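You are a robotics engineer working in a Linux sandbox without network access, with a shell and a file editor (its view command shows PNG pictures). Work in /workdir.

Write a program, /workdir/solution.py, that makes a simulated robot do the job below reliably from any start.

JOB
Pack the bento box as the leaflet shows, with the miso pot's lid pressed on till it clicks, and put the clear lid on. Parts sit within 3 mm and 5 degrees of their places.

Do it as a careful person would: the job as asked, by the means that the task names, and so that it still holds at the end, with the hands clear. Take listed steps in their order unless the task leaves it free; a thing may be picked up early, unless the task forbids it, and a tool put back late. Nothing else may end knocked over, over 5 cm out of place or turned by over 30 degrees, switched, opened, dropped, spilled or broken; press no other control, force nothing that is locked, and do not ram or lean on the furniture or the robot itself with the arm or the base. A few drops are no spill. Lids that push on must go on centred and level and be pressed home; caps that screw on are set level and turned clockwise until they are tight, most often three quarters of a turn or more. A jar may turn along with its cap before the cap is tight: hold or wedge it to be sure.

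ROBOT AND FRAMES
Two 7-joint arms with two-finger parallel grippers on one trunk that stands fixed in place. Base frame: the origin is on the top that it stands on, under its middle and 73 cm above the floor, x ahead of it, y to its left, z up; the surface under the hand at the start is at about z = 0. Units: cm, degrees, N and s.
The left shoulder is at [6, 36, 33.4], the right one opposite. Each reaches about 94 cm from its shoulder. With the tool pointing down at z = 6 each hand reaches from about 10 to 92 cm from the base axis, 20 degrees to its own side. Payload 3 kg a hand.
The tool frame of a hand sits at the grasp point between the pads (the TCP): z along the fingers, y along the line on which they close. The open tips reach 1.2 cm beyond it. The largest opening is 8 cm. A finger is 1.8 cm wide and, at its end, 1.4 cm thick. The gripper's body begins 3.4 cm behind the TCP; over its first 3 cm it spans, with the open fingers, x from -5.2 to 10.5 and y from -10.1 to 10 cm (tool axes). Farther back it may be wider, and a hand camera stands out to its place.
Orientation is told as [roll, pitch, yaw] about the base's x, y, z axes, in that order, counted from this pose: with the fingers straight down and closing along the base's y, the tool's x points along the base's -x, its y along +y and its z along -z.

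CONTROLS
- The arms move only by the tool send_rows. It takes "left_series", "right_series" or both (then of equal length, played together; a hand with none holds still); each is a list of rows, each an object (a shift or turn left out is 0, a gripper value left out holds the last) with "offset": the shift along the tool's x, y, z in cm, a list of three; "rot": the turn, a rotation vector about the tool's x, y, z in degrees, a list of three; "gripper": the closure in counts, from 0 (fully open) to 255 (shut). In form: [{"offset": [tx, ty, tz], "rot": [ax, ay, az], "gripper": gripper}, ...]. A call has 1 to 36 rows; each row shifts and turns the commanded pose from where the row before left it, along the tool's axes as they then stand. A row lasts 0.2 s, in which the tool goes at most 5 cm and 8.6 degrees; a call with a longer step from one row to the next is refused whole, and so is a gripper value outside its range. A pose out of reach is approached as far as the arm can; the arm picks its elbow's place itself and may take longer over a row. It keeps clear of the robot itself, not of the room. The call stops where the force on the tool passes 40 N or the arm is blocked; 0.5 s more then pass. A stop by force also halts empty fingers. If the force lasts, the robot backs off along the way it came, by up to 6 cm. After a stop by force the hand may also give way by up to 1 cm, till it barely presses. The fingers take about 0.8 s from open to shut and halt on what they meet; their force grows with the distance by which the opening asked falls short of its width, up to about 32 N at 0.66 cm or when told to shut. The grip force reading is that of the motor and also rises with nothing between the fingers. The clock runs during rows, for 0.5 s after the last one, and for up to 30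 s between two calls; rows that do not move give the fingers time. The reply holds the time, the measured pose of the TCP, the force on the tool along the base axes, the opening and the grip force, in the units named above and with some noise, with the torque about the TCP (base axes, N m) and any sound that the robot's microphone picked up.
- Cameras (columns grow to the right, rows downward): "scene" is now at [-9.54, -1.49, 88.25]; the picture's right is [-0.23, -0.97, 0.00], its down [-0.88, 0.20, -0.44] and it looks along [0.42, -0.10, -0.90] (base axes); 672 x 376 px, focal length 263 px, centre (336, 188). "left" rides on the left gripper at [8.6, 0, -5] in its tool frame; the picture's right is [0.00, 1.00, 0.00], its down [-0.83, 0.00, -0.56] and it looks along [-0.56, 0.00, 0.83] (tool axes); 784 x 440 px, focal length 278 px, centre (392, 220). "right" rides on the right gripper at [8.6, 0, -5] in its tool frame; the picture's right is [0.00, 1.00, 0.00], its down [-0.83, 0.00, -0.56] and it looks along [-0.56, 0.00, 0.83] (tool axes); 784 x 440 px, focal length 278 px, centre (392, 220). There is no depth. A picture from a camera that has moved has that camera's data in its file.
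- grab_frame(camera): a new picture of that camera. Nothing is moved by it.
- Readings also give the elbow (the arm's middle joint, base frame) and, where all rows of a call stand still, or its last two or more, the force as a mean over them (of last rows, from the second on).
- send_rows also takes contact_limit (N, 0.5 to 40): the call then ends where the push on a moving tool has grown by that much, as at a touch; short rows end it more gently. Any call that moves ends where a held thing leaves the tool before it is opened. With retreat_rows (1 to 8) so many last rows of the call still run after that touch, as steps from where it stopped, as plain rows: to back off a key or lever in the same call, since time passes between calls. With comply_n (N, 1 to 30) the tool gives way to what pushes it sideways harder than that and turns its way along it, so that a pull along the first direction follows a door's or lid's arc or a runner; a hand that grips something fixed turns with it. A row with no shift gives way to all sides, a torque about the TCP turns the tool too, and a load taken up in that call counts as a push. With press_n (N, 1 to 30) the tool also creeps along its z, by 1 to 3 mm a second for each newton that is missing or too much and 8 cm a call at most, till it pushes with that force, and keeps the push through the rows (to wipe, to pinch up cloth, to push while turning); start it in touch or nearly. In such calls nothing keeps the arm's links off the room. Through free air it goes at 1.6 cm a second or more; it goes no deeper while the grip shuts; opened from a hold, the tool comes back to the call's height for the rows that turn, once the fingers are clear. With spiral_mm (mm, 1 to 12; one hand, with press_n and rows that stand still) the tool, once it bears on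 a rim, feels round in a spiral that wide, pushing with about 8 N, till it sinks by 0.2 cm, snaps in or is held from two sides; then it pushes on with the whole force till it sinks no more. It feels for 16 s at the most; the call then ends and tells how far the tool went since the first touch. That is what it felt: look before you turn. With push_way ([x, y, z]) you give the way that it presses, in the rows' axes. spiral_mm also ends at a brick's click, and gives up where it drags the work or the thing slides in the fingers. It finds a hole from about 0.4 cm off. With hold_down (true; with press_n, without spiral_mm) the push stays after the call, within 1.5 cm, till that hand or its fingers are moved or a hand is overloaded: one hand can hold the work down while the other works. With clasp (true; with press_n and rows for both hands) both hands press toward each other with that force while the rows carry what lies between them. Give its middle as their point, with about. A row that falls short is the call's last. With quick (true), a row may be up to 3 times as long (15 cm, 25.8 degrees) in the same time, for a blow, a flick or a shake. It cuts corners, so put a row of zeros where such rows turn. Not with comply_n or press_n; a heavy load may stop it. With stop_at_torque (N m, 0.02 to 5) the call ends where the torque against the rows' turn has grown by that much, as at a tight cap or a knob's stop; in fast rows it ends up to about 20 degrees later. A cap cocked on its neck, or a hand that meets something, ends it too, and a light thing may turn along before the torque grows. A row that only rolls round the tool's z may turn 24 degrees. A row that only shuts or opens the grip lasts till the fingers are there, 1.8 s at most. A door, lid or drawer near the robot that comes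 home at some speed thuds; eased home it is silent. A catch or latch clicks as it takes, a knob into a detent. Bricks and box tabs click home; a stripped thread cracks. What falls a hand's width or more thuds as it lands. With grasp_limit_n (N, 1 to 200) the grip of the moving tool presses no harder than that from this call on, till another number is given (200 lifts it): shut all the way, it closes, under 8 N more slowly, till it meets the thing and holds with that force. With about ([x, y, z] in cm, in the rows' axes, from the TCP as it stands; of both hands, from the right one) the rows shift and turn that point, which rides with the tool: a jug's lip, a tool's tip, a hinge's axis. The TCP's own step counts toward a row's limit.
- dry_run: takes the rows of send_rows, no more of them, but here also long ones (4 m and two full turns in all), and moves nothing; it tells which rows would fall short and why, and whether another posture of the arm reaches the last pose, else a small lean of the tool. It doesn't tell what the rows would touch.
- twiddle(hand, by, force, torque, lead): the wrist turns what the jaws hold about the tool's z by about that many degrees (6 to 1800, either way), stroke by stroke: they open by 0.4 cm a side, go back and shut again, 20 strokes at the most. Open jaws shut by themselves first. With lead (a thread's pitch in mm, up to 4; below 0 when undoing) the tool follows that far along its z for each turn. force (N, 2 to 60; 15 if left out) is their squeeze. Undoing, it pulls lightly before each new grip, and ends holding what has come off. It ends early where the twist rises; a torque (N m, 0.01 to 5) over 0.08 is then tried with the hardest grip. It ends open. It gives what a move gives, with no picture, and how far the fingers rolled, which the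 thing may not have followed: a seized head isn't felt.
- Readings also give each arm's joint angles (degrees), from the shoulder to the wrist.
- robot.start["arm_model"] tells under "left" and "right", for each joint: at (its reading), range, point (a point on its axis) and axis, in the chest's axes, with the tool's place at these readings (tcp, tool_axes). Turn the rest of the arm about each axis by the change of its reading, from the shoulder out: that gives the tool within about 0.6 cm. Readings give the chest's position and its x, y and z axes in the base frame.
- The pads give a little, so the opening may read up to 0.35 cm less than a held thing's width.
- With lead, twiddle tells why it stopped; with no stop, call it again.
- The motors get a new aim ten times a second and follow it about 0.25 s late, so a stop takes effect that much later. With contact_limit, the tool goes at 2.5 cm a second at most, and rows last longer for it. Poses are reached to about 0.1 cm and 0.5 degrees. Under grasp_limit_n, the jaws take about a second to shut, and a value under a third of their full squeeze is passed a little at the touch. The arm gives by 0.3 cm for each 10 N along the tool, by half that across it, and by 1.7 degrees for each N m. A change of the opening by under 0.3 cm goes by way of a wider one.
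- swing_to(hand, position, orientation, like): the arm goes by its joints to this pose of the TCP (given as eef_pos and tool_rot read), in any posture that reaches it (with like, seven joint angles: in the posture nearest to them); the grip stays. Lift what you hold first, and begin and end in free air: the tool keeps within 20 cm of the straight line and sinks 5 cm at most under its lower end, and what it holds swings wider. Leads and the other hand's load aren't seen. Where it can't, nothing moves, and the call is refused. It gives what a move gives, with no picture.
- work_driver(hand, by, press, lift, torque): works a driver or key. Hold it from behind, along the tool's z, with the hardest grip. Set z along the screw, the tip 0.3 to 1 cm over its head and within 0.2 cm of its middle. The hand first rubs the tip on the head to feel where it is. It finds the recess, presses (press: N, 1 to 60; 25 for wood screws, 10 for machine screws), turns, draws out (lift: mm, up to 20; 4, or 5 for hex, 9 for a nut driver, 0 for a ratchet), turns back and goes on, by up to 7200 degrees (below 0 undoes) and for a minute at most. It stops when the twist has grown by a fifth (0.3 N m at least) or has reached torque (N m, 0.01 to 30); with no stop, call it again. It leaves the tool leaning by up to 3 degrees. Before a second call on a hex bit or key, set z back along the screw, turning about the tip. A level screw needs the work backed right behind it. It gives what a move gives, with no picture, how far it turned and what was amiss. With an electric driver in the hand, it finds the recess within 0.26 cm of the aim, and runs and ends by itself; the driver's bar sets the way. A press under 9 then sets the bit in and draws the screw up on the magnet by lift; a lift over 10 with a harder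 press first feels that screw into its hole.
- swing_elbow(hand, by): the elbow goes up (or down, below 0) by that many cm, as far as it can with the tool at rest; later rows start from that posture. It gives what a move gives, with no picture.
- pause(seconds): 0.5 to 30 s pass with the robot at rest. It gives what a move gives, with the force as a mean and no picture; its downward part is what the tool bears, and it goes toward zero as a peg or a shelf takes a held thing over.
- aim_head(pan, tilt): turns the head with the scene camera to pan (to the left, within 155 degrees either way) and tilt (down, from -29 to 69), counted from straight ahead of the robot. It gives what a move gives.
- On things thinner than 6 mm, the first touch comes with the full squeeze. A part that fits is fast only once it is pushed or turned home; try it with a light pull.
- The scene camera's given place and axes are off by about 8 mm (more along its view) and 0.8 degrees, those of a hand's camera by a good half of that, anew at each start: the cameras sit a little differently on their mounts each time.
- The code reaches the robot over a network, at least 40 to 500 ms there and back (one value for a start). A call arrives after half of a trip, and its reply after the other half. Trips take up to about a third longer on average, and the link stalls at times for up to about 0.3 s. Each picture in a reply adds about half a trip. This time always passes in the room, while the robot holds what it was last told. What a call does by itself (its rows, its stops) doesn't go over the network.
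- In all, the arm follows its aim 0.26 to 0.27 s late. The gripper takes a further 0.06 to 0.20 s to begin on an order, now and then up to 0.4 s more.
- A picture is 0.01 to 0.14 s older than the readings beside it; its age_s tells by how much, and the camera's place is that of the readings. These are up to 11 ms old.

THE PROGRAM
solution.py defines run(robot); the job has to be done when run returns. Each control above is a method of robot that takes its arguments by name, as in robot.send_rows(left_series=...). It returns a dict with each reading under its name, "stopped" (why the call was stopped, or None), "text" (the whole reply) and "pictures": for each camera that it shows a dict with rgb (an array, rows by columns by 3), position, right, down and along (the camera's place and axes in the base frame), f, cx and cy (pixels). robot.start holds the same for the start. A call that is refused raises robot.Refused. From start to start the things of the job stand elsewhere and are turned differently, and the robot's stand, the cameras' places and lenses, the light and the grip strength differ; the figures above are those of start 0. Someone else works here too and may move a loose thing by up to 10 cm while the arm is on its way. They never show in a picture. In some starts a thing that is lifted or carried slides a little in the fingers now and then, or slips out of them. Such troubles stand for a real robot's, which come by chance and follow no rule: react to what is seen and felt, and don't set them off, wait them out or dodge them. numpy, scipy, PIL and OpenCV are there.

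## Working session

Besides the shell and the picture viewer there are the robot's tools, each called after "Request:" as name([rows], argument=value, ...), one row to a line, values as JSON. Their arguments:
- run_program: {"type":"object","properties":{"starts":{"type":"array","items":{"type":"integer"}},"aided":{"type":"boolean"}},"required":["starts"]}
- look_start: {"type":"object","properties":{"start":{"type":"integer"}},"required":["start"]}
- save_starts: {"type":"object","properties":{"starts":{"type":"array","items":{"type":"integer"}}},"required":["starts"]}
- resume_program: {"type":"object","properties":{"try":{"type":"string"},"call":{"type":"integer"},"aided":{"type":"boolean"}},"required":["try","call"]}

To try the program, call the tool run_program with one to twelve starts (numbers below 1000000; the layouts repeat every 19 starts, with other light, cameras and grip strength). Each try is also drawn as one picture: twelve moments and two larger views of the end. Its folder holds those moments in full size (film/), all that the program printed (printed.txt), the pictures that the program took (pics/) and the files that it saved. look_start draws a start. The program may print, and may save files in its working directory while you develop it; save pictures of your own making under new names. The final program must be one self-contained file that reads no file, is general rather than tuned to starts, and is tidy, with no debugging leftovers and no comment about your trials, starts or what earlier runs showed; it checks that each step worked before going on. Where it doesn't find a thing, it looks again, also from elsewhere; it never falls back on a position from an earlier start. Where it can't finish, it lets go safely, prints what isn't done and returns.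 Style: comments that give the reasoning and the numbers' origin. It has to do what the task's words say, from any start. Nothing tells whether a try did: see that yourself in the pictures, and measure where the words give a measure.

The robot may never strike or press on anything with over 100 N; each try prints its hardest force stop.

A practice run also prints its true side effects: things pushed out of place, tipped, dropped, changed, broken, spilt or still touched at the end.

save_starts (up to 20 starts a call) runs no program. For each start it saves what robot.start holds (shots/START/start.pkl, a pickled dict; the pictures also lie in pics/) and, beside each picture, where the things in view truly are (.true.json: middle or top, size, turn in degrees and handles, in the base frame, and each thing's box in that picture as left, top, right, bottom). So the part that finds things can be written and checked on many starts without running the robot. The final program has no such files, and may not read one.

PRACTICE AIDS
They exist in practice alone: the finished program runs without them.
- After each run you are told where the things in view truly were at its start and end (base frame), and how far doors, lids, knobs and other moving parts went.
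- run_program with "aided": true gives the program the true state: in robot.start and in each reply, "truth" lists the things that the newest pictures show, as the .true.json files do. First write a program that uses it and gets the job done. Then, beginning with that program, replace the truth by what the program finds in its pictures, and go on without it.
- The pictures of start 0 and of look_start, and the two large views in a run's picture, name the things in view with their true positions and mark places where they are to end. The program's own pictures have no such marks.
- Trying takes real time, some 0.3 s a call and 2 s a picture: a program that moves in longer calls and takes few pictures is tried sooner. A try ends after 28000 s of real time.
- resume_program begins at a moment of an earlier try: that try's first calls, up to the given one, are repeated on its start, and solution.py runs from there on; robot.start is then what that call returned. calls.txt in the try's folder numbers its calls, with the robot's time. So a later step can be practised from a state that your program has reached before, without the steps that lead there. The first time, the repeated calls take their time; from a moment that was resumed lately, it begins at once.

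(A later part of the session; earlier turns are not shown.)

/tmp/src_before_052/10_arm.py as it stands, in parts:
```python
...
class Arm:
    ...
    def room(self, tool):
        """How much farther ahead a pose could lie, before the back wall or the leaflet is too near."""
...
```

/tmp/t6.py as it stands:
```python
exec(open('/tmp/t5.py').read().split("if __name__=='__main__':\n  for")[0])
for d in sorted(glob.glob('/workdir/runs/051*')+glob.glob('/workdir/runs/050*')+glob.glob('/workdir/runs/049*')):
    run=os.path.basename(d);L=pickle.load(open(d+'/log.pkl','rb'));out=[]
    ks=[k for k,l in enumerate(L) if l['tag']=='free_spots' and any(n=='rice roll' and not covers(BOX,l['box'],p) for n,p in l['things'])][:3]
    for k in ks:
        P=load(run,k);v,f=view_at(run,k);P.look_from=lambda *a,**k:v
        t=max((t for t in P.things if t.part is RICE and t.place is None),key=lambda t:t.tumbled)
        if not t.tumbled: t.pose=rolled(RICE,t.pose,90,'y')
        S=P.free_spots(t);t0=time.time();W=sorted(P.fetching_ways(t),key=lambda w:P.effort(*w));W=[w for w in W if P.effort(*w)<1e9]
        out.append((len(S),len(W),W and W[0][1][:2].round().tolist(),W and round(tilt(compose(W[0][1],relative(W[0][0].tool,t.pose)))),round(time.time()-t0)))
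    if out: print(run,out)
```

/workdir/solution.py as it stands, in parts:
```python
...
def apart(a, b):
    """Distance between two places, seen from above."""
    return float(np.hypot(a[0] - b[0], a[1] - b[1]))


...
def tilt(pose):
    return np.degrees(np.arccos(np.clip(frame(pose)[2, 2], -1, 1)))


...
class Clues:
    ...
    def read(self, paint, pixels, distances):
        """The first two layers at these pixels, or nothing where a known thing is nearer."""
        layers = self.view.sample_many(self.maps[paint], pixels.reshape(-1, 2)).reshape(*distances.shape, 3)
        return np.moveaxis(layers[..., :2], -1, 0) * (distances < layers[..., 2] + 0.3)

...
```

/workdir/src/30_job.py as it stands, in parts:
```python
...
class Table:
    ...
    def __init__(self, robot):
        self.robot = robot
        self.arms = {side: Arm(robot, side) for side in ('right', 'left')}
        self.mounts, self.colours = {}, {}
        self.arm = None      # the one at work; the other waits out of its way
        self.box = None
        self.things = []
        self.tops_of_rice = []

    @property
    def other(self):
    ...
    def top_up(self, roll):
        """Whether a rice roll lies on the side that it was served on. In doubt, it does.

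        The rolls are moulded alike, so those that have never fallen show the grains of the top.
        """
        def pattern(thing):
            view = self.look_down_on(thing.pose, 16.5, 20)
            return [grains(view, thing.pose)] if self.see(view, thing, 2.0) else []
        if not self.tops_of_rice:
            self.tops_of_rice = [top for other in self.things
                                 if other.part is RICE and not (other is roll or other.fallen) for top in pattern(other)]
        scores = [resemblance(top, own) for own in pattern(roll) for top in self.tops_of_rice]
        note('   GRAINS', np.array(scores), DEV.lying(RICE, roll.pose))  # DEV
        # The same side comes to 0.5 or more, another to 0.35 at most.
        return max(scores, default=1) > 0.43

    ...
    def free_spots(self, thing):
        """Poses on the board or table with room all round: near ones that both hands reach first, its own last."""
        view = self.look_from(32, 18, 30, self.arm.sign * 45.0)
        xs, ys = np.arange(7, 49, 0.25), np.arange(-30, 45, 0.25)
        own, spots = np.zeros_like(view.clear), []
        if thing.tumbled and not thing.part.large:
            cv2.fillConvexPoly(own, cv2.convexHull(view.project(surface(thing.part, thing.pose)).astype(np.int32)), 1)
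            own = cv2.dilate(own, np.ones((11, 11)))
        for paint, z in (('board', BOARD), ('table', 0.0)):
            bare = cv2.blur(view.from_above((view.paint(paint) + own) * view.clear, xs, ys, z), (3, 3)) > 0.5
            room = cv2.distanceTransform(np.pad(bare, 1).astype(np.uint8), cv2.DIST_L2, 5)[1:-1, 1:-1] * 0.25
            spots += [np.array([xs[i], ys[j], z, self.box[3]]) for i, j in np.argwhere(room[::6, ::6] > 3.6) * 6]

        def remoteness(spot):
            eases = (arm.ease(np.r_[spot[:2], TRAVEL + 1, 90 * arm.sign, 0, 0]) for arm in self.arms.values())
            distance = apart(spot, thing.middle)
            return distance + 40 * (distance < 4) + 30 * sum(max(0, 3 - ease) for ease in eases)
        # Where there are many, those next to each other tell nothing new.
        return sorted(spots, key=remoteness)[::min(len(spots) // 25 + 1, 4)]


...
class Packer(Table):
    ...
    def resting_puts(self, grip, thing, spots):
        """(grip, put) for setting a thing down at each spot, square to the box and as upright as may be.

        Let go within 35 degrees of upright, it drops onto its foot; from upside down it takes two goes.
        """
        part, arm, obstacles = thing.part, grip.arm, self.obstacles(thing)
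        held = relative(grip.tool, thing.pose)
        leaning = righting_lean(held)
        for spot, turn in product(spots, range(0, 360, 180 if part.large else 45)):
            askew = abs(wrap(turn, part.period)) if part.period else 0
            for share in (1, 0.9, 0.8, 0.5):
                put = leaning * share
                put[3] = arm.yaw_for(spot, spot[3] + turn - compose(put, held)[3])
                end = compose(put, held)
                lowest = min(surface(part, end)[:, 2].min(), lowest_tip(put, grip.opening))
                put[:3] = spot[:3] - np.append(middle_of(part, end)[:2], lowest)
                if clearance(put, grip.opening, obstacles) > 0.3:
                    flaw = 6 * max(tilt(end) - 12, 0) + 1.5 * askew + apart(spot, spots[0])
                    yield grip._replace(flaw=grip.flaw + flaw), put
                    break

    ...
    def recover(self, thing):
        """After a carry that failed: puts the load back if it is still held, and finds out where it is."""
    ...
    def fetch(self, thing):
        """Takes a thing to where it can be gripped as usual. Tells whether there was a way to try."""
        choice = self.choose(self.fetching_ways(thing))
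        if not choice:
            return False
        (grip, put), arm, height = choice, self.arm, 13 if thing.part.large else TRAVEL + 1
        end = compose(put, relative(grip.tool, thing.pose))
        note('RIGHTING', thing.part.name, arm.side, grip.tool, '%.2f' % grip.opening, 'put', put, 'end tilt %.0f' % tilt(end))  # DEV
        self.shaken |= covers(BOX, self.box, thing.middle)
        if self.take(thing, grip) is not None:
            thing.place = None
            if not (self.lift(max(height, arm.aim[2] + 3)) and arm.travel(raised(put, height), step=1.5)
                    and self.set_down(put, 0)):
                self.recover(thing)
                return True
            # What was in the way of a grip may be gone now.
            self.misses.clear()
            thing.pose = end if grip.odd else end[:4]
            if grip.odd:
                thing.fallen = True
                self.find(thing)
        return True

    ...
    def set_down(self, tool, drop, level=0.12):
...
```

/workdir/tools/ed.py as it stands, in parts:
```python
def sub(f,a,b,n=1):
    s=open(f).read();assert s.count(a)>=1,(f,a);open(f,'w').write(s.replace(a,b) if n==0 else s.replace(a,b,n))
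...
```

```bash
cd /workdir; grep -n "fetch" runs/052_start123/trace.txt | grep -v "hover\|close_on\|lift\|free_spots\|find\|choose\|take" | sed -n 6,40p | sed -E 's/ +/ /g' | cut -c1-330 | head -32; grep -n "at \[11.[4-6]  *0\.\|at \[ 11.[4-6]  *0\." runs/052_start123/trace.txt | sed -E 's/ +/ /g' | cut -c1-400
```

```text
119:162 t276 send_ r set_aside/fetch/travel n25 at [17. 8.8 9.5 72.7 37.7 0.2] e [ 2.38 -2.06 0.04 -7.25 -6.3 0.2 ] o4.98 F [-1.1 -0.2 -0.6] J [ 77 28 -1 115 3 74 1] 
142:192 t340 send_ r set_aside/fetch/travel n25 at [16.4 12.2 9.4 79.1 43.6 0. ] e [ 0.29 -0.26 -0.09 -0.84 -0.4 0. ] o4.99 F [-0.3 -1. -0.5] J [ 27 63 63 99 -41 100 30] 
143:193 t344 send_ r fetch/set_down/feel_to n14 at [16.2 12.5 2.4 80.1 43.6 0. ] e [ 0.39 -0.21 -0.13 -0.67 -0.8 0. ] o4.99 F [ 0.1 -0.2 -1.2] J [ 31 69 58 96 -46 96 29] 
144:194 t345 send_ r fetch/set_down/trim n1 at [16.1 12.4 2.4 80.1 44.1 0. ] e [ 0.37 -0.19 -0.16 -0.57 -0.56 0. ] o4.99 F [ 0.2 0.2 -0.4] J [ 32 69 58 95 -45 96 29] 
145:195 t346 send_ r fetch/set_down/feel_to n2 at [16.1 12.5 2.1 80.1 44.2 0.1] e [ 0.4 -0.14 -0.08 -0.4 -0.36 0.1 ] o4.99 F [ 0.4 -0.1 0.4] J [ 32 69 57 95 -46 96 29] 
170:227 t404 send_ r set_aside/fetch/travel n12 at [15.1 11.8 9.5 80.3 27.1 0.2] e [ 0.34 0.08 0.01 0.4 -22.4 0.2 ] o4.96 F [ 0.8 -0.7 0.1] J [ 79 26 1 118 0 63 0] 
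200:264 t472 send_ r set_aside/fetch/travel n11 at [14.8 11.5 9.4 80.1 38.7 0. ] e [ 0.07 0.03 -0.07 0.2 -10.8 0. ] o4.96 F [-1. -0.4 -0.2] J [ 35 47 50 107 -29 85 22] 
228:299 t536 send_ r set_aside/fetch/travel n12 at [15.1 11.8 9.6 80. 27.4 -0.1] e [ 0.42 0.07 0.15 0.1 -22.1 -0.1 ] o4.97 F [-0.7 -1. -0.5] J [ 77 26 2 118 -1 63 0] 
256:334 t600 send_ r set_aside/fetch/travel n12 at [15. 11.9 9.6 80.2 25. -0.2] e [ 0.26 0.12 0.07 0.31 -24.5 -0.2 ] o4.95 F [-0.5 0.1 -0.2] J [ 79 24 1 120 -1 60 0] 
283:368 t666 send_ r set_aside/fetch/travel n11 at [14.9 11.7 9.4 80.2 38.4 0.2] e [ 0.2 0.23 -0.09 0.3 -11.1 0.2 ] o4.96 F [-0.4 -0.1 0.7] J [ 32 50 54 107 -32 86 24] 
310:402 t729 send_ r set_aside/fetch/travel n12 at [15.1 11.9 9.5 80.2 29.1 -0.1] e [ 0.36 0.12 -0.03 0.34 -20.4 -0.1 ] o4.96 F [ 0.5 -0.5 -1.2] J [ 78 27 1 117 -1 66 0] 
338:437 t792 send_ r set_aside/fetch/travel n12 at [ 16.2 12.2 9.4 80.7 -17.2 0.4] e [ 1.43 0.41 -0.15 0.81 -66.7 0.4 ] o3.28 F [ 0.1 0.8 -0.6] J [ 73 16 5 149 1 -2 -5] stopped in row 3 (right hand): the held thing left the tool
339:439 t793 send_ r fetch/recover/rise n2 at [ 16.1 12.2 12.4 80.9 -17.3 0.3] e [-0.03 0.08 0.02 0.2 -0.1 -0.1 ] o1.47 F [-0.3 0.4 -0.8] J [ 72 11 6 150 2 2 -5] 
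378:495 t881 send_ l set_aside/fetch/travel n20 at [ 11.4 11.6 9.4 -100.7 49.7 -0.4] e [ 0.02 0.04 -0.15 -0.53 0.2 -0.4 ] o4.99 F [-0.3 -0.3 -0.9] J [ 37 16 46 150 -22 72 4] 
379:496 t884 send_ l fetch/set_down/feel_to n14 at [ 11.5 11.6 2.4 -100.2 49.6 0. ] e [ 0.08 0.11 -0.25 -0.56 0.3 -0.4 ] o4.99 F [-0.1 -0.4 -0.6] J [ 42 30 37 146 -34 66 13] 
380:497 t885 send_ l fetch/set_down/feel_to n2 at [ 11.4 11.5 2.2 -100.2 49.6 0. ] e [ 0.01 0.05 -0.17 -0.59 0.4 -0.4 ] o4.99 F [0.1 0.7 0.3] J [ 43 31 36 145 -34 66 13] 
381:498 t886 send_ l fetch/set_down/trim n1 at [ 11.4 11.6 2.2 -100.2 49.6 0. ] e [ 0.07 0.07 -0.13 -0.61 0.47 -0.4 ] o4.99 F [ 0.2 -0.5 0.1] J [ 43 31 36 146 -34 66 13] 
402:527 t938 send_ r set_aside/fetch/travel n10 at [ 11.6 -0.1 9.5 35.3 -27. -0.1] e [ 0.04 -0.11 0.02 0.29 -0. -0.1 ] o4.98 F [ 0.8 0.1 -0.8] J [ -19 90 81 166 -124 98 110] 
403:528 t941 send_ r fetch/set_down/feel_to n16 at [ 11.4 0.1 4. 34.7 -27.3 0.1] e [-0.08 -0.06 2.19 -0.02 -0.3 0. ] o4.98 F [-0.2 0.2 -1. ] J [ -14 85 71 162 -131 91 116] 
434:565 t1010 send_ r set_aside/fetch/travel n22 at [ 41.3 21.2 9.5 80. -24.2 0. ] e [-0.18 0.18 -0.03 0.08 -0.2 0. ] o5.00 F [ 0. 0.3 -0.9] J [ 46 36 14 114 14 8 -38] 
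435:566 t1014 send_ r fetch/set_down/feel_to n14 at [ 41.4 20.8 2.7 79.9 -23.7 0. ] e [-0.3 -0.09 0.01 0.05 0.1 0. ] o5.00 F [ 0.1 -0.2 0. ] J [ 45 45 14 112 13 3 -40] 
436:567 t1014 send_ r fetch/set_down/trim n1 at [ 41.6 21. 2.7 79.9 -24.2 0. ] e [-0.2 -0.07 0.04 0.04 -0.2 0. ] o5.00 F [-0.5 0. -0.2] J [ 45 45 14 111 13 3 -40] 
437:568 t1016 send_ r fetch/set_down/feel_to n2 at [ 41.5 21.1 2.3 79.9 -23.8 0. ] e [-0.16 0.01 0.11 0.01 -0. 0. ] o5.00 F [0.4 0.5 1.6] J [ 45 46 14 110 13 3 -39] 
438:569 t1016 send_ r fetch/set_down/trim n1 at [ 41.4 21. 2.3 79.9 -23.8 0.1] e [-0.27 -0.01 0.11 -0.01 0.13 0.1 ] o5.00 F [0.3 0. 2.3] J [ 45 46 14 111 13 3 -39] 
439:570 t1017 send_ r fetch/set_down/trim n1 at [ 41.4 21. 2.3 79.9 -24. 0.1] e [-0.34 -0.02 0.13 -0.02 0.06 0.17] o5.00 F [-0.6 -0.5 1.3] J [ 45 46 14 111 13 2 -40] stopped in row 1 (right hand): the force on the tool changed by as much as was asked; the commanded pose now lies on the row's line, as far along as the tool got
456:594 t1066 send_ l set_aside/fetch/travel n12 at [ 41.6 18.5 9.5 -99.7 49.8 0.4] e [0.23 0. 0.04 0.36 0.3 0.4 ] o5.00 F [-0.7 -0.5 -1.2] J [ 78 22 -35 139 -35 57 -30] 
457:595 t1069 send_ l fetch/set_down/feel_to n12 at [ 41.3 18.6 3.7 -99.8 49.3 0.3] e [0.25 0.08 0.08 0.61 0.1 0.7 ] o5.00 F [ 0.1 -0.4 -0.6] J [ 74 31 -31 137 -32 50 -28] 
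458:596 t1070 send_ l fetch/set_down/feel_to n2 at [ 41.3 18.5 3.4 -100.3 49.4 -0.4] e [ 0.2 0.05 0.16 0.37 -0. 0.3 ] o5.00 F [ 0.2 0.5 -0.2] J [ 74 32 -31 137 -32 50 -29] stopped in row 2 (left hand): the force on the tool changed by as much as was asked; the commanded pose now lies on the row's line, as far along as the tool g
478:623 t1121 send_ l set_aside/fetch/travel n15 at [ 41.6 20.8 9.5 -55. 49.3 0.1] e [-0.01 -0.02 -0.01 0.05 -0.2 0.1 ] o4.98 F [-0.7 0.4 -0.2] J [ 59 27 -27 126 -8 75 -21] 
479:624 t1124 send_ l fetch/set_down/feel_to n13 at [ 41.6 20.8 3.1 -55.5 49.7 -0.4] e [-0.05 -0.05 0.09 -0.4 0. -0.3 ] o4.98 F [ 0.9 0.8 -0.2] J [ 56 36 -24 124 -5 69 -21] 
480:625 t1126 send_ l fetch/set_down/feel_to n2 at [ 41.7 20.7 2.7 -54.8 49.7 0.2] e [-0.01 -0.12 0.16 -0.15 0.2 -0.1 ] o4.98 F [-1.1 0.4 0.8] J [ 56 37 -24 124 -4 68 -21] stopped in row 2 (left hand): the force on the tool changed by as much as was asked; the commanded pose now lies on the row's line, as far along as the tool g
545:718 t1263 send_ r set_aside/fetch/travel n28 at [ 43.2 -17.9 9.6 169.8 -0.1 0.2] e [ 0.23 0.08 0.12 0.26 -0.1 0.2 ] o2.95 F [-0.9 -0.1 0.3] J [ 22 7 4 154 -2 20 -143] 
403:528 t941 send_ r fetch/set_down/feel_to n16 at [ 11.4 0.1 4. 34.7 -27.3 0.1] e [-0.08 -0.06 2.19 -0.02 -0.3 0. ] o4.98 F [-0.2 0.2 -1. ] J [ -14 85 71 162 -131 91 116] 
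404:529 t942 swing r put_back/travel/lift_elbow n0 at [ 11.4 0. 4.1 34.7 -27.3 0.2] e [ 0. -0.02 0.02 0. 0. 0.1 ] o4.98 F [ 0.2 0.2 -0.7] J [ -12 80 72 161 -129 87 119] 
```

```bash
cd /workdir; cat > /tmp/e6.py <<'E'
exec(open('/workdir/tools/ed.py').read())
sub(J,'np.arange(7, 49, 0.25)','np.arange(9, 49, 0.25)',1)
sub(J,'''            return distance + 40 * (distance < 4) + 30 * sum(max(0, 3 - ease) for ease in eases)
''','''            return (distance + 40 * (distance < 4) + 30 * sum(max(0, 3 - ease) for ease in eases)
                    + 2 * max(0, 20 - spot[0]) + 60 * sum(apart(spot, end) < 5 for end in self.dead_ends))
''',1)
sub(J,'''        self.tops_of_rice = []
''','''        self.tops_of_rice = []
        self.dead_ends = []  # free spots at which the hand has failed to set a thing down
''',1)
sub(J,'''                    flaw = 6 * max(tilt(end) - 12, 0) + 1.5 * askew + apart(spot, spots[0])
''','''                    # Within 20 cm of the trunk, the forearm of a leaning hand has little room.
                    flaw = (6 * max(tilt(end) - 12, 0) + 1.5 * askew + apart(spot, spots[0])
                            + abs(put[4]) * max(0, 20 - put[0]) / 2
                            + 300 * sum(apart(spot, dead) < 5 for dead in self.dead_ends))
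''',1)
sub(J,'''                    and self.set_down(put, 0)):
                self.recover(thing)
''','''                    and self.set_down(put, 0)):
                self.dead_ends += [put] * arm.holding
                self.recover(thing)
''',1)
sub(J,'''        # The same side comes to 0.5 or more, another to 0.35 at most.
        return max(scores, default=1) > 0.43''','''        # The same side comes to 0.45 or more, another to 0.35 at most.
        return max(scores, default=1) > 0.4''',1)
E
python3 /tmp/e6.py; ./build.sh; python3 /tmp/t6.py; grep -n "holding = \|holding=" src/10_arm.py src/30_job.py; ./build.sh final; awk 'length>120' solution.py | wc -l; grep -n "DEV\|note(\|traceback" solution.py
```

```text
049_start124 [(13, 28, [45.0, -9.0], 90, 5), (23, 4, [42.0, 19.0], 90, 3), (24, 28, [45.0, -11.0], 21, 6)]
049_start127 [(29, 28, [41.0, 16.0], 26, 5)]
049_start129 [(22, 23, [17.0, 18.0], 21, 6)]
049_start130 [(20, 24, [32.0, 18.0], 42, 6), (18, 26, [42.0, 13.0], 27, 7), (20, 28, [40.0, 15.0], 0, 4)]
051_start122 [(15, 28, [43.0, 14.0], 48, 7), (15, 28, [44.0, 13.0], 4, 5), (14, 28, [45.0, 20.0], 18, 5)]
051_start123 [(23, 28, [16.0, 12.0], 31, 6), (21, 28, [17.0, 11.0], 11, 6), (21, 23, [41.0, 21.0], 22, 4)]
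051_start128 [(24, 28, [42.0, 13.0], 21, 5), (19, 28, [41.0, 19.0], 16, 6), (19, 28, [44.0, 23.0], 11, 6)]
051_start133 [(26, 28, [42.0, 18.0], 26, 6), (26, 28, [40.0, 26.0], 12, 4), (26, 28, [41.0, 25.0], 28, 5)]
src/10_arm.py:73:        self.holding = False
src/10_arm.py:95:            self.holding = False
src/10_arm.py:164:        self.holding = False
src/30_job.py:779:            arm.holding = max(grip.width - 0.5 - slack, 0.15) < arm.opening < grip.width + 0.25 + slack
src/30_job.py:1113:            taker.holding = 0.15 < taker.opening < 0.65
src/30_job.py:1283:            arm.holding = arm.opening > 0.5
12
```

Request:
run_program(starts=[134,135,136,137,138,139,140,141,142,143,144,145])

```text
start 134: the program ran to its end; ended at 728 s after 514 calls; force stops 0; side effects: none; picture: runs/053_start134/film.png
truly, at the start (base frame, cm): bento box middle [28.5, -3.8, 2.4], turned -86.0 degrees; long divider middle [48.8, -35.5, 2.9], turned -87.0 degrees; short divider middle [45.2, -35.7, 2.9], turned -87.0 degrees; rice roll middle [33.4, 29.7, 2.3], turned -88.0 degrees; rice roll middle [33.7, 23.2, 2.3], turned -88.0 degrees; rice roll middle [33.9, 16.7, 2.3], turned -88.0 degrees; omelette slice middle [25.5, 22.9, 2.0], turned -88.0 degrees; omelette slice middle [25.7, 16.4, 2.0], turned -88.0 degrees; sushi roll middle [18.2, 22.6, 2.1], turned -88.0 degrees; sushi roll middle [18.4, 16.1, 2.1], turned -88.0 degrees; cherry tomato middle [17.9, 29.3, 2.1], turned -88.0 degrees; meatball middle [25.2, 29.6, 2.2], turned -88.0 degrees; green side cup middle [46.0, 10.1, 1.0], turned -107.0 degrees; orange side cup middle [47.3, 0.0, 1.0], turned -81.0 degrees; miso pot middle [46.9, -9.5, 1.3], turned -103.0 degrees; bento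 lid middle [27.6, -35.9, 1.7], turned -97.0 degrees
truly, at the end (base frame, cm): bento box middle [28.5, -4.3, 2.4], turned -85.0 degrees; long divider middle [28.5, -4.3, 2.4], turned -85.0 degrees; short divider middle [28.5, -4.3, 2.4], turned -175.0 degrees; rice roll middle [32.9, -1.6, 2.0], turned -85.0 degrees; rice roll middle [32.6, 2.1, 2.0], turned -85.0 degrees; rice roll middle [32.2, 5.7, 2.0], turned -85.0 degrees; omelette slice middle [23.8, -1.0, 1.7], turned -85.0 degrees; omelette slice middle [23.4, 3.6, 1.7], turned -85.0 degrees; sushi roll middle [24.6, -10.8, 1.8], turned -84.0 degrees; sushi roll middle [24.3, -7.1, 1.8], turned -83.0 degrees; cherry tomato middle [33.3, -7.1, 2.2], turned -83.0 degrees; meatball middle [33.7, -12.5, 2.3], turned -113.0 degrees; green side cup middle [33.3, -7.2, 1.5], turned -148.0 degrees; orange side cup middle [33.6, -12.5, 1.5], turned -16.0 degrees; miso pot middle [24.9, -14.4, 1.8], turned -159.0 degrees; bento lid middle [28.5, -4.3, 5.5], turned -85.0 degrees

start 135: the program ran to its end; ended at 1083 s after 603 calls; force stops 0; side effects: none; picture: runs/053_start135/film.png
truly, at the start (base frame, cm): bento box middle [31.4, -4.9, 2.4], turned -87.0 degrees; long divider middle [46.1, -37.3, 2.9], turned -102.0 degrees; short divider middle [42.6, -36.6, 2.9], turned -102.0 degrees; rice roll middle [31.3, 28.4, 2.3], turned -88.0 degrees; rice roll middle [31.5, 21.9, 2.3], turned -88.0 degrees; rice roll middle [31.7, 15.4, 2.3], turned -88.0 degrees; omelette slice middle [23.3, 21.7, 2.0], turned -88.0 degrees; omelette slice middle [23.5, 15.2, 2.0], turned -88.0 degrees; sushi roll middle [16.0, 21.4, 2.1], turned -88.0 degrees; sushi roll middle [16.2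, 14.9, 2.1], turned -88.0 degrees; cherry tomato middle [15.8, 28.1, 2.1], turned -88.0 degrees; meatball middle [23.1, 28.4, 2.2], turned -88.0 degrees; green side cup middle [48.5, 7.6, 1.0], turned -66.0 degrees; orange side cup middle [49.9, -2.5, 1.0], turned -88.0 degrees; miso pot middle [45.9, -8.7, 1.3], turned -104.0 degrees; bento lid middle [27.7, -34.2, 1.7], turned -90.0 degrees
truly, at the end (base frame, cm): bento box middle [31.4, -4.9, 2.4], turned -87.0 degrees; long divider middle [47.5, -11.0, 0.2], turned -102.0 degrees; short divider middle [42.8, -36.5, 2.9], turned -102.0 degrees; rice roll middle [31.3, 28.4, 2.3], turned -88.0 degrees; rice roll middle [31.5, 21.9, 2.3], turned -88.0 degrees; rice roll middle [31.7, 15.4, 2.3], turned -88.0 degrees; omelette slice middle [23.3, 21.7, 2.0], turned -88.0 degrees; omelette slice middle [23.5, 15.2, 2.0], turned -88.0 degrees; sushi roll middle [16.0, 21.4, 2.1], turned -88.0 degrees; sushi roll middle [16.2, 14.9, 2.1], turned -88.0 degrees; cherry tomato middle [15.8, 28.1, 2.1], turned -88.0 degrees; meatball middle [23.1, 28.4, 2.2], turned -88.0 degrees; green side cup middle [48.5, 7.6, 1.0], turned -66.0 degrees; orange side cup middle [43.5, 21.0, 1.0], turned -85.0 degrees; miso pot middle [42.7, 10.8, 1.3], turned 120.0 degrees; bento lid middle [27.7, -34.2, 1.7], turned -90.0 degrees
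Stopped: the long divider could not be packed.
Not done: long divider, short divider, rice roll, rice roll, rice roll, omelette slice, omelette slice, orange side cup, green side cup, meatball, cherry tomato, sushi roll, sushi roll, miso pot, pot lid, bento lid.

start 136: the program ran to its end; ended at 611 s after 433 calls; force stops 0; side effects: none; picture: runs/053_start136/film.png
truly, at the start (base frame, cm): bento box middle [30.7, -3.3, 2.4], turned -86.0 degrees; long divider middle [47.6, -39.0, 2.9], turned -93.0 degrees; short divider middle [44.0, -38.9, 2.9], turned -93.0 degrees; rice roll middle [40.5, 29.1, 2.3], turned -103.0 degrees; rice roll middle [39.0, 22.7, 2.3], turned -103.0 degrees; rice roll middle [37.6, 16.4, 2.3], turned -103.0 degrees; omelette slice middle [31.0, 24.6, 2.0], turned -103.0 degrees; omelette slice middle [29.6, 18.3, 2.0], turned -103.0 degrees; sushi roll middle [23.9, 26.2, 2.1], turned -103.0 degrees; sushi roll middle [22.5, 19.9, 2.1], turned -103.0 degrees; cherry tomato middle [25.5, 32.8, 2.1], turned -103.0 degrees; meatball middle [32.6, 31.1, 2.2], turned -103.0 degrees; green side cup middle [45.7, 7.0, 1.0], turned -93.0 degrees; orange side cup middle [45.1, -0.6, 1.0], turned -87.0 degrees; miso pot middle [47.7, -8.2, 1.3], turned -91.0 degrees; bento lid middle [26.8, -31.9, 1.7], turned -90.0 degrees
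truly, at the end (base frame, cm): bento box middle [30.5, -3.7, 2.4], turned -85.0 degrees; long divider middle [30.5, -3.7, 2.4], turned -85.0 degrees; short divider middle [30.5, -3.7, 2.4], turned -175.0 degrees; rice roll middle [34.9, -1.0, 2.0], turned -85.0 degrees; rice roll middle [34.5, 2.6, 2.0], turned -85.0 degrees; rice roll middle [34.1, 6.2, 2.0], turned -85.0 degrees; omelette slice middle [25.8, -0.3, 1.7], turned -85.0 degrees; omelette slice middle [25.4, 4.3, 1.7], turned -85.0 degrees; sushi roll middle [26.6, -10.0, 1.8], turned -85.0 degrees; sushi roll middle [26.3, -6.3, 1.8], turned -86.0 degrees; cherry tomato middle [35.2, -6.6, 2.2], turned -144.0 degrees; meatball middle [35.7, -12.1, 2.3], turned -99.0 degrees; green side cup middle [35.2, -6.6, 1.5], turned -29.0 degrees; orange side cup middle [35.7, -12.0, 1.5], turned -22.0 degrees; miso pot middle [26.9, -13.6, 1.8], turned -11.0 degrees; bento lid middle [30.5, -3.7, 5.5], turned -85.0 degrees

start 137: the program ran to its end; ended at 1192 s after 841 calls; force stops 0; side effects: none; picture: runs/053_start137/film.png
truly, at the start (base frame, cm): bento box middle [31.0, -4.3, 2.4], turned -93.0 degrees; long divider middle [50.0, -36.4, 2.9], turned -85.0 degrees; short divider middle [46.4, -36.7, 2.9], turned -85.0 degrees; rice roll middle [40.7, 28.6, 2.3], turned -115.0 degrees; rice roll middle [37.9, 22.7, 2.3], turned -115.0 degrees; rice roll middle [35.2, 16.8, 2.3], turned -115.0 degrees; omelette slice middle [30.5, 26.1, 2.0], turned -115.0 degrees; omelette slice middle [27.8, 20.3, 2.0], turned -115.0 degrees; sushi roll middle [23.9, 29.2, 2.1], turned -115.0 degrees; sushi roll middle [21.1, 23.3, 2.1], turned -115.0 degrees; cherry tomato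 middle [26.7, 35.3, 2.1], turned -115.0 degrees; meatball middle [33.3, 32.2, 2.2], turned -115.0 degrees; green side cup middle [47.4, 5.9, 1.0], turned -79.0 degrees; orange side cup middle [48.4, -1.1, 1.0], turned -88.0 degrees; miso pot middle [44.6, -7.3, 1.3], turned -86.0 degrees; bento lid middle [29.3, -34.6, 1.7], turned -85.0 degrees
truly, at the end (base frame, cm): bento box middle [30.8, -4.6, 2.4], turned -93.0 degrees; long divider middle [30.7, -4.6, 2.4], turned -93.0 degrees; short divider middle [30.7, -4.6, 2.4], turned -3.0 degrees; rice roll middle [35.4, -2.5, 2.0], turned -93.0 degrees; rice roll middle [35.6, 1.3, 2.0], turned -93.0 degrees; rice roll middle [35.8, 4.9, 2.0], turned -92.0 degrees; omelette slice middle [26.5, -0.7, 1.7], turned -93.0 degrees; omelette slice middle [26.7, 4.0, 1.7], turned -93.0 degrees; sushi roll middle [26.0, -10.3, 1.8], turned -92.0 degrees; sushi roll middle [26.2, -6.8, 1.8], turned -92.0 degrees; cherry tomato middle [35.1, -8.1, 2.2], turned -75.0 degrees; meatball middle [34.8, -13.6, 2.3], turned -87.0 degrees; green side cup middle [35.0, -8.2, 1.5], turned -41.0 degrees; orange side cup middle [34.8, -13.5, 1.5], turned -17.0 degrees; miso pot middle [25.9, -14.1, 1.8], turned -44.0 degrees; bento lid middle [30.7, -4.7, 5.5], turned -93.0 degrees

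start 138: the simulator could not run this start; take another

start 139: the program ran to its end; ended at 943 s after 532 calls; force stops 0; side effects: none; picture: runs/053_start139/film.png
truly, at the start (base frame, cm): bento box middle [30.4, -2.0, 2.4], turned -86.0 degrees; long divider middle [54.0, -33.3, 2.9], turned -121.0 degrees; short divider middle [50.9, -31.5, 2.9], turned -121.0 degrees; rice roll middle [38.4, 34.1, 2.3], turned -76.0 degrees; rice roll middle [40.0, 27.8, 2.3], turned -76.0 degrees; rice roll middle [41.6, 21.5, 2.3], turned -76.0 degrees; omelette slice middle [32.1, 25.8, 2.0], turned -76.0 degrees; omelette slice middle [33.7, 19.5, 2.0], turned -76.0 degrees; sushi roll middle [25.0, 24.0, 2.1], turned -76.0 degrees; sushi roll middle [26.6, 17.7, 2.1], turned -76.0 degrees; cherry tomato middle [23.3, 30.5, 2.1], turned -76.0 degrees; meatball middle [30.4, 32.3, 2.2], turned -76.0 degrees; green side cup middle [45.3, 8.2, 1.0], turned -96.0 degrees; orange side cup middle [46.7, -2.8, 1.0], turned -92.0 degrees; miso pot middle [46.9, -8.8, 1.3], turned -77.0 degrees; bento lid middle [27.1, -31.8, 1.7], turned -111.0 degrees
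truly, at the end (base frame, cm): bento box middle [30.0, -2.8, 2.4], turned -86.0 degrees; long divider middle [30.0, -2.8, 2.4], turned -86.0 degrees; short divider middle [30.0, -2.8, 2.4], turned -176.0 degrees; rice roll middle [34.4, -0.1, 2.0], turned -85.0 degrees; rice roll middle [34.1, 3.4, 2.0], turned -85.0 degrees; rice roll middle [33.8, 7.0, 2.0], turned -85.0 degrees; omelette slice middle [25.3, 0.6, 1.7], turned -85.0 degrees; omelette slice middle [25.0, 5.1, 1.7], turned -86.0 degrees; sushi roll middle [25.9, -9.2, 1.8], turned -86.0 degrees; sushi roll middle [25.7, -5.4, 1.8], turned -87.0 degrees; cherry tomato middle [34.7, -5.8, 2.2], turned -116.0 degrees; meatball middle [35.2, -11.1, 2.3], turned -71.0 degrees; green side cup middle [34.7, -5.9, 1.5], turned -137.0 degrees; orange side cup middle [35.1, -11.1, 1.5], turned -28.0 degrees; miso pot middle [26.1, -12.8, 1.8], turned 3.0 degrees; bento lid middle [30.0, -2.8, 5.5], turned -86.0 degrees

start 140: the program ran to its end; ended at 643 s after 429 calls; force stops 0; side effects: none; picture: runs/053_start140/film.png
truly, at the start (base frame, cm): bento box middle [29.1, -3.8, 2.4], turned -94.0 degrees; long divider middle [42.9, -36.2, 2.9], turned -60.0 degrees; short divider middle [39.8, -38.0, 2.9], turned -60.0 degrees; rice roll middle [43.1, 32.8, 2.3], turned -76.0 degrees; rice roll middle [44.6, 26.5, 2.3], turned -76.0 degrees; rice roll middle [46.2, 20.2, 2.3], turned -76.0 degrees; omelette slice middle [36.7, 24.6, 2.0], turned -76.0 degrees; omelette slice middle [38.2, 18.3, 2.0], turned -76.0 degrees; sushi roll middle [29.6, 22.9, 2.1], turned -76.0 degrees; sushi roll middle [31.1, 16.6, 2.1], turned -76.0 degrees; cherry tomato middle [28.0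, 29.4, 2.1], turned -76.0 degrees; meatball middle [35.1, 31.1, 2.2], turned -76.0 degrees; green side cup middle [44.1, 6.0, 1.0], turned -101.0 degrees; orange side cup middle [50.1, -7.4, 1.0], turned -90.0 degrees; miso pot middle [42.4, -7.2, 1.3], turned -103.0 degrees; bento lid middle [23.1, -33.0, 1.7], turned -90.0 degrees
truly, at the end (base frame, cm): bento box middle [28.7, -4.3, 2.4], turned -94.0 degrees; long divider middle [28.7, -4.3, 2.4], turned -94.0 degrees; short divider middle [28.7, -4.3, 2.4], turned -4.0 degrees; rice roll middle [33.4, -2.3, 2.0], turned -94.0 degrees; rice roll middle [33.6, 1.4, 2.0], turned -94.0 degrees; rice roll middle [33.9, 5.0, 2.0], turned -94.0 degrees; omelette slice middle [24.5, -0.2, 1.7], turned -94.0 degrees; omelette slice middle [24.8, 4.3, 1.7], turned -94.0 degrees; sushi roll middle [23.8, -10.0, 1.8], turned -95.0 degrees; sushi roll middle [24.1, -6.4, 1.8], turned -94.0 degrees; cherry tomato middle [32.9, -7.9, 2.2], turned -80.0 degrees; meatball middle [32.6, -13.3, 2.3], turned -80.0 degrees; green side cup middle [32.9, -7.8, 1.5], turned -61.0 degrees; orange side cup middle [32.6, -13.3, 1.5], turned -19.0 degrees; miso pot middle [23.6, -13.7, 1.8], turned -62.0 degrees; bento lid middle [28.7, -4.4, 5.5], turned -94.0 degrees

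start 141: the program ran to its end; ended at 840 s after 478 calls; force stops 0; side effects: none; picture: runs/053_start141/film.png
truly, at the start (base frame, cm): bento box middle [27.6, -3.3, 2.4], turned -88.0 degrees; long divider middle [50.1, -37.2, 2.9], turned -87.0 degrees; short divider middle [46.5, -37.4, 2.9], turned -87.0 degrees; rice roll middle [38.2, 29.8, 2.3], turned -99.0 degrees; rice roll middle [37.2, 23.4, 2.3], turned -99.0 degrees; rice roll middle [36.2, 17.0, 2.3], turned -99.0 degrees; omelette slice middle [29.1, 24.7, 2.0], turned -99.0 degrees; omelette slice middle [28.1, 18.3, 2.0], turned -99.0 degrees; sushi roll middle [21.9, 25.8, 2.1], turned -99.0 degrees; sushi roll middle [20.8, 19.4, 2.1], turned -99.0 degrees; cherry tomato middle [22.9, 32.4, 2.1], turned -99.0 degrees; meatball middle [30.1, 31.3, 2.2], turned -99.0 degrees; green side cup middle [42.8, 7.2, 1.0], turned -77.0 degrees; orange side cup middle [42.9, -1.3, 1.0], turned -112.0 degrees; miso pot middle [48.7, -10.6, 1.3], turned -73.0 degrees; bento lid middle [30.0, -35.8, 1.7], turned -99.0 degrees
truly, at the end (base frame, cm): bento box middle [27.9, -3.8, 2.4], turned -86.0 degrees; long divider middle [27.9, -3.7, 2.4], turned -86.0 degrees; short divider middle [27.8, -3.8, 2.4], turned 4.0 degrees; rice roll middle [32.2, -1.1, 2.0], turned -87.0 degrees; rice roll middle [32.0, 2.5, 2.0], turned -86.0 degrees; rice roll middle [31.7, 6.2, 2.0], turned -87.0 degrees; omelette slice middle [23.2, -0.4, 1.7], turned -86.0 degrees; omelette slice middle [22.9, 4.2, 1.7], turned -86.0 degrees; sushi roll middle [23.9, -10.2, 1.8], turned -88.0 degrees; sushi roll middle [23.7, -6.5, 1.8], turned -86.0 degrees; cherry tomato middle [32.7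, -6.8, 2.2], turned -170.0 degrees; meatball middle [33.0, -12.1, 2.3], turned -96.0 degrees; green side cup middle [32.6, -6.8, 1.5], turned -71.0 degrees; orange side cup middle [32.8, -12.1, 1.5], turned -109.0 degrees; miso pot middle [24.0, -13.7, 1.8], turned -130.0 degrees; bento lid middle [27.8, -3.8, 5.5], turned -86.0 degrees

start 142: the program ran to its end; ended at 638 s after 429 calls; force stops 0; side effects: none; picture: runs/053_start142/film.png
truly, at the start (base frame, cm): bento box middle [29.4, -3.2, 2.4], turned -100.0 degrees; long divider middle [47.9, -37.8, 2.9], turned -64.0 degrees; short divider middle [44.7, -39.3, 2.9], turned -64.0 degrees; rice roll middle [41.3, 33.1, 2.3], turned -89.0 degrees; rice roll middle [41.4, 26.6, 2.3], turned -89.0 degrees; rice roll middle [41.5, 20.1, 2.3], turned -89.0 degrees; omelette slice middle [33.2, 26.5, 2.0], turned -89.0 degrees; omelette slice middle [33.3, 20.0, 2.0], turned -89.0 degrees; sushi roll middle [25.9, 26.4, 2.1], turned -89.0 degrees; sushi roll middle [26.0, 19.9, 2.1], turned -89.0 degrees; cherry tomato middle [25.8, 33.1, 2.1], turned -89.0 degrees; meatball middle [33.1, 33.2, 2.2], turned -89.0 degrees; green side cup middle [47.0, 7.7, 1.0], turned -98.0 degrees; orange side cup middle [49.1, -1.9, 1.0], turned -93.0 degrees; miso pot middle [47.6, -7.8, 1.3], turned -94.0 degrees; bento lid middle [24.2, -33.9, 1.7], turned -93.0 degrees
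truly, at the end (base frame, cm): bento box middle [28.5, -3.4, 2.4], turned -100.0 degrees; long divider middle [28.5, -3.4, 2.4], turned -100.0 degrees; short divider middle [28.5, -3.4, 2.4], turned -10.0 degrees; rice roll middle [33.4, -1.7, 2.0], turned -100.0 degrees; rice roll middle [34.0, 1.7, 2.0], turned -100.0 degrees; rice roll middle [34.7, 5.3, 2.0], turned -99.0 degrees; omelette slice middle [24.9, 1.1, 1.7], turned -100.0 degrees; omelette slice middle [25.5, 5.6, 1.7], turned -99.0 degrees; sushi roll middle [23.0, -8.5, 1.8], turned -101.0 degrees; sushi roll middle [23.7, -5.0, 1.8], turned -100.0 degrees; cherry tomato middle [32.4, -7.4, 2.2], turned -144.0 degrees; meatball middle [31.3, -12.8, 2.3], turned -84.0 degrees; green side cup middle [32.3, -7.4, 1.5], turned -108.0 degrees; orange side cup middle [31.3, -12.7, 1.5], turned -44.0 degrees; miso pot middle [22.5, -12.0, 1.8], turned -149.0 degrees; bento lid middle [28.6, -3.3, 5.5], turned -100.0 degrees

start 143: the program ran to its end; ended at 1430 s after 993 calls; force stops 0; side effects: none; picture: runs/053_start143/film.png
truly, at the start (base frame, cm): bento box middle [29.0, 5.7, 2.4], turned -82.0 degrees; long divider middle [45.5, -22.7, 2.9], turned -84.0 degrees; short divider middle [41.9, -23.0, 2.9], turned -84.0 degrees; rice roll middle [35.6, 42.2, 2.3], turned -84.0 degrees; rice roll middle [36.3, 35.8, 2.3], turned -84.0 degrees; rice roll middle [36.9, 29.3, 2.3], turned -84.0 degrees; omelette slice middle [28.1, 34.9, 2.0], turned -84.0 degrees; omelette slice middle [28.8, 28.5, 2.0], turned -84.0 degrees; sushi roll middle [20.8, 34.2, 2.1], turned -84.0 degrees; sushi roll middle [21.5, 27.7, 2.1], turned -84.0 degrees; meatball middle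 [27.4, 41.6, 2.2], turned -84.0 degrees; green side cup middle [46.4, 19.3, 1.0], turned -107.0 degrees; orange side cup middle [46.2, 10.0, 1.0], turned -85.0 degrees; miso pot middle [44.3, 2.8, 1.3], turned -92.0 degrees; bento lid middle [23.2, -26.7, 1.7], turned -96.0 degrees; pot lid middle [46.8, -3.1, 0.6], turned 120.0 degrees
truly, at the end (base frame, cm): bento box middle [28.9, 5.3, 2.4], turned -82.0 degrees; long divider middle [28.9, 5.3, 2.4], turned -82.0 degrees; short divider middle [28.9, 5.3, 2.4], turned -172.0 degrees; rice roll middle [33.1, 8.2, 2.0], turned -82.0 degrees; rice roll middle [32.6, 11.9, 2.0], turned -81.0 degrees; rice roll middle [32.0, 15.5, 2.0], turned -82.0 degrees; omelette slice middle [24.1, 8.4, 1.7], turned -82.0 degrees; omelette slice middle [23.4, 13.0, 1.7], turned -83.0 degrees; sushi roll middle [25.4, -1.3, 1.8], turned -83.0 degrees; sushi roll middle [24.9, 2.3, 1.8], turned -84.0 degrees; cherry tomato middle [33.8, 2.5, 2.2], turned -117.0 degrees; meatball middle [34.6, -2.7, 2.2], turned -72.0 degrees; green side cup middle [33.8, 2.6, 1.5], turned -103.0 degrees; orange side cup middle [34.6, -2.7, 1.5], turned -79.0 degrees; miso pot middle [25.7, -4.8, 1.8], turned -99.0 degrees; bento lid middle [28.9, 5.2, 5.5], turned -82.0 degrees

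start 144: the program ran to its end; ended at 787 s after 535 calls; force stops 0; side effects: none; picture: runs/053_start144/film.png
truly, at the start (base frame, cm): bento box middle [27.2, -4.5, 2.4], turned -98.0 degrees; long divider middle [48.3, -36.3, 2.9], turned -97.0 degrees; short divider middle [44.8, -35.9, 2.9], turned -97.0 degrees; rice roll middle [35.8, 29.8, 2.3], turned -93.0 degrees; rice roll middle [35.4, 23.3, 2.3], turned -93.0 degrees; rice roll middle [35.1, 16.8, 2.3], turned -93.0 degrees; omelette slice middle [27.2, 23.7, 2.0], turned -93.0 degrees; omelette slice middle [26.9, 17.2, 2.0], turned -93.0 degrees; sushi roll middle [19.9, 24.1, 2.1], turned -93.0 degrees; sushi roll middle [19.6, 17.6, 2.1], turned -93.0 degrees; cherry tomato middle [20.3, 30.8, 2.1], turned -93.0 degrees; meatball middle [27.6, 30.4, 2.2], turned -93.0 degrees; green side cup middle [49.6, 5.3, 1.0], turned -102.0 degrees; orange side cup middle [42.9, -1.8, 1.0], turned -83.0 degrees; miso pot middle [44.7, -9.5, 1.3], turned -59.0 degrees; bento lid middle [27.2, -37.6, 1.7], turned -90.0 degrees
truly, at the end (base frame, cm): bento box middle [26.4, -5.2, 2.4], turned -98.0 degrees; long divider middle [26.4, -5.2, 2.4], turned -98.0 degrees; short divider middle [26.4, -5.2, 2.4], turned -7.0 degrees; rice roll middle [31.2, -3.5, 2.0], turned -98.0 degrees; rice roll middle [31.7, 0.2, 2.0], turned -97.0 degrees; rice roll middle [32.2, 3.8, 2.0], turned -97.0 degrees; omelette slice middle [22.5, -0.9, 1.7], turned -98.0 degrees; omelette slice middle [23.0, 3.7, 1.7], turned -98.0 degrees; sushi roll middle [21.2, -10.5, 1.8], turned -100.0 degrees; sushi roll middle [21.6, -6.9, 1.8], turned -97.0 degrees; cherry tomato middle [30.4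, -8.9, 2.2], turned -100.0 degrees; meatball middle [29.7, -14.3, 2.3], turned -101.0 degrees; green side cup middle [30.4, -8.9, 1.5], turned -49.0 degrees; orange side cup middle [29.7, -14.4, 1.5], turned -76.0 degrees; miso pot middle [20.7, -14.3, 1.8], turned -66.0 degrees; bento lid middle [26.3, -5.2, 5.5], turned -98.0 degrees

start 145: the program ran to its end; ended at 697 s after 465 calls; force stops 0; side effects: none; picture: runs/053_start145/film.png
truly, at the start (base frame, cm): bento box middle [30.2, -5.0, 2.4], turned -86.0 degrees; long divider middle [50.0, -37.1, 2.9], turned -87.0 degrees; short divider middle [46.4, -37.3, 2.9], turned -87.0 degrees; rice roll middle [32.2, 27.5, 2.3], turned -94.0 degrees; rice roll middle [31.7, 21.0, 2.3], turned -94.0 degrees; rice roll middle [31.3, 14.5, 2.3], turned -94.0 degrees; omelette slice middle [23.6, 21.5, 2.0], turned -94.0 degrees; omelette slice middle [23.1, 15.0, 2.0], turned -94.0 degrees; sushi roll middle [16.3, 22.0, 2.1], turned -94.0 degrees; sushi roll middle [15.9, 15.5, 2.1], turned -94.0 degrees; cherry tomato middle [16.7, 28.7, 2.1], turned -94.0 degrees; meatball middle [24.0, 28.2, 2.2], turned -94.0 degrees; green side cup middle [41.8, 12.9, 1.0], turned -118.0 degrees; orange side cup middle [45.2, -0.6, 1.0], turned -76.0 degrees; miso pot middle [44.1, -9.8, 1.3], turned -66.0 degrees; bento lid middle [28.5, -36.5, 1.7], turned -73.0 degrees
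truly, at the end (base frame, cm): bento box middle [29.9, -5.3, 2.4], turned -85.0 degrees; long divider middle [29.9, -5.3, 2.4], turned -85.0 degrees; short divider middle [29.9, -5.3, 2.4], turned -175.0 degrees; rice roll middle [34.2, -2.4, 2.0], turned -85.0 degrees; rice roll middle [33.9, 1.1, 2.0], turned -85.0 degrees; rice roll middle [33.5, 4.7, 2.0], turned -85.0 degrees; omelette slice middle [25.0, -2.0, 1.7], turned -85.0 degrees; omelette slice middle [24.8, 2.6, 1.7], turned -85.0 degrees; sushi roll middle [25.9, -11.7, 1.8], turned -87.0 degrees; sushi roll middle [25.7, -8.1, 1.8], turned -84.0 degrees; cherry tomato middle [34.6, -8.2, 2.2], turned -133.0 degrees; meatball middle [35.1, -13.5, 2.3], turned -118.0 degrees; green side cup middle [34.6, -8.1, 1.5], turned -113.0 degrees; orange side cup middle [35.0, -13.4, 1.5], turned -71.0 degrees; miso pot middle [26.2, -15.3, 1.8], turned -16.0 degrees; bento lid middle [29.8, -5.4, 5.5], turned -85.0 degrees
```

```bash
cd /workdir; cp solution.py /tmp/solution_safe_053.py; cp -r src /tmp/src_053; ls runs/053_start135/pics | wc -l; head -c 1500 runs/053_start135/calls.txt; echo; tail -5 runs/053_start135/calls.txt | cut -c1-200
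```

```text
356
1 2.1 s swing_to
2 3.1 s send_rows
3 5.0 s send_rows
4 5.0 s grab_frame
5 7.5 s send_rows
6 7.5 s grab_frame
7 10.1 s send_rows
8 10.2 s grab_frame
9 12.1 s send_rows
10 12.1 s grab_frame
11 15.8 s send_rows
12 15.8 s grab_frame
13 19.5 s send_rows
14 19.5 s grab_frame
15 21.8 s send_rows
16 21.8 s grab_frame
17 29.7 s send_rows
18 29.8 s grab_frame
19 31.7 s send_rows
20 31.8 s grab_frame
21 34.2 s send_rows
22 34.3 s grab_frame
23 38.1 s send_rows
24 38.1 s grab_frame
25 53.1 s swing_to
26 53.2 s dry_run
27 57.0 s send_rows
28 57.0 s grab_frame
29 61.8 s send_rows
30 61.8 s grab_frame
31 63.5 s send_rows
32 65.1 s send_rows
33 66.1 s send_rows
34 68.9 s send_rows
35 71.4 s send_rows
36 72.4 s send_rows
37 74.8 s send_rows
38 74.8 s grab_frame
39 77.5 s send_rows
40 77.5 s grab_frame
41 80.1 s send_rows
42 80.2 s grab_frame
43 82.6 s send_rows
44 82.7 s grab_frame
45 84.3 s swing_to
46 86.1 s send_rows
47 86.2 s grab_frame
48 93.0 s swing_to
49 95.4 s send_rows
50 95.4 s grab_frame
51 97.0 s swing_to
52 99.7 s send_rows
53 99.8 s grab_frame
54 102.3 s dry_run
55 105.5 s send_rows
56 105.6 s grab_frame
57 108.0 s send_rows
58 108.8 s send_rows
59 109.6 s send_rows
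60 110.8 s send_rows
61 111.7 s send_rows
62 112.5 s send_rows
63 114.0 s send_rows
64 116.2 s send_rows
65 116.3 s grab_frame
66 118.3 s send_rows
67 118.3 s grab_frame
68 120.2 s send_rows
69 120.2 s grab_frame
70 122.8 s send_rows
71 122.9 s grab_frame
72 124.8 s send_rows
73 124.8 s grab_frame
74 127.6 s send_ro
599 1072.7 s send_rows
600 1072.8 s grab_frame
601 1075.3 s send_rows
602 1075.4 s grab_frame
603 1083.3 s swing_to
```

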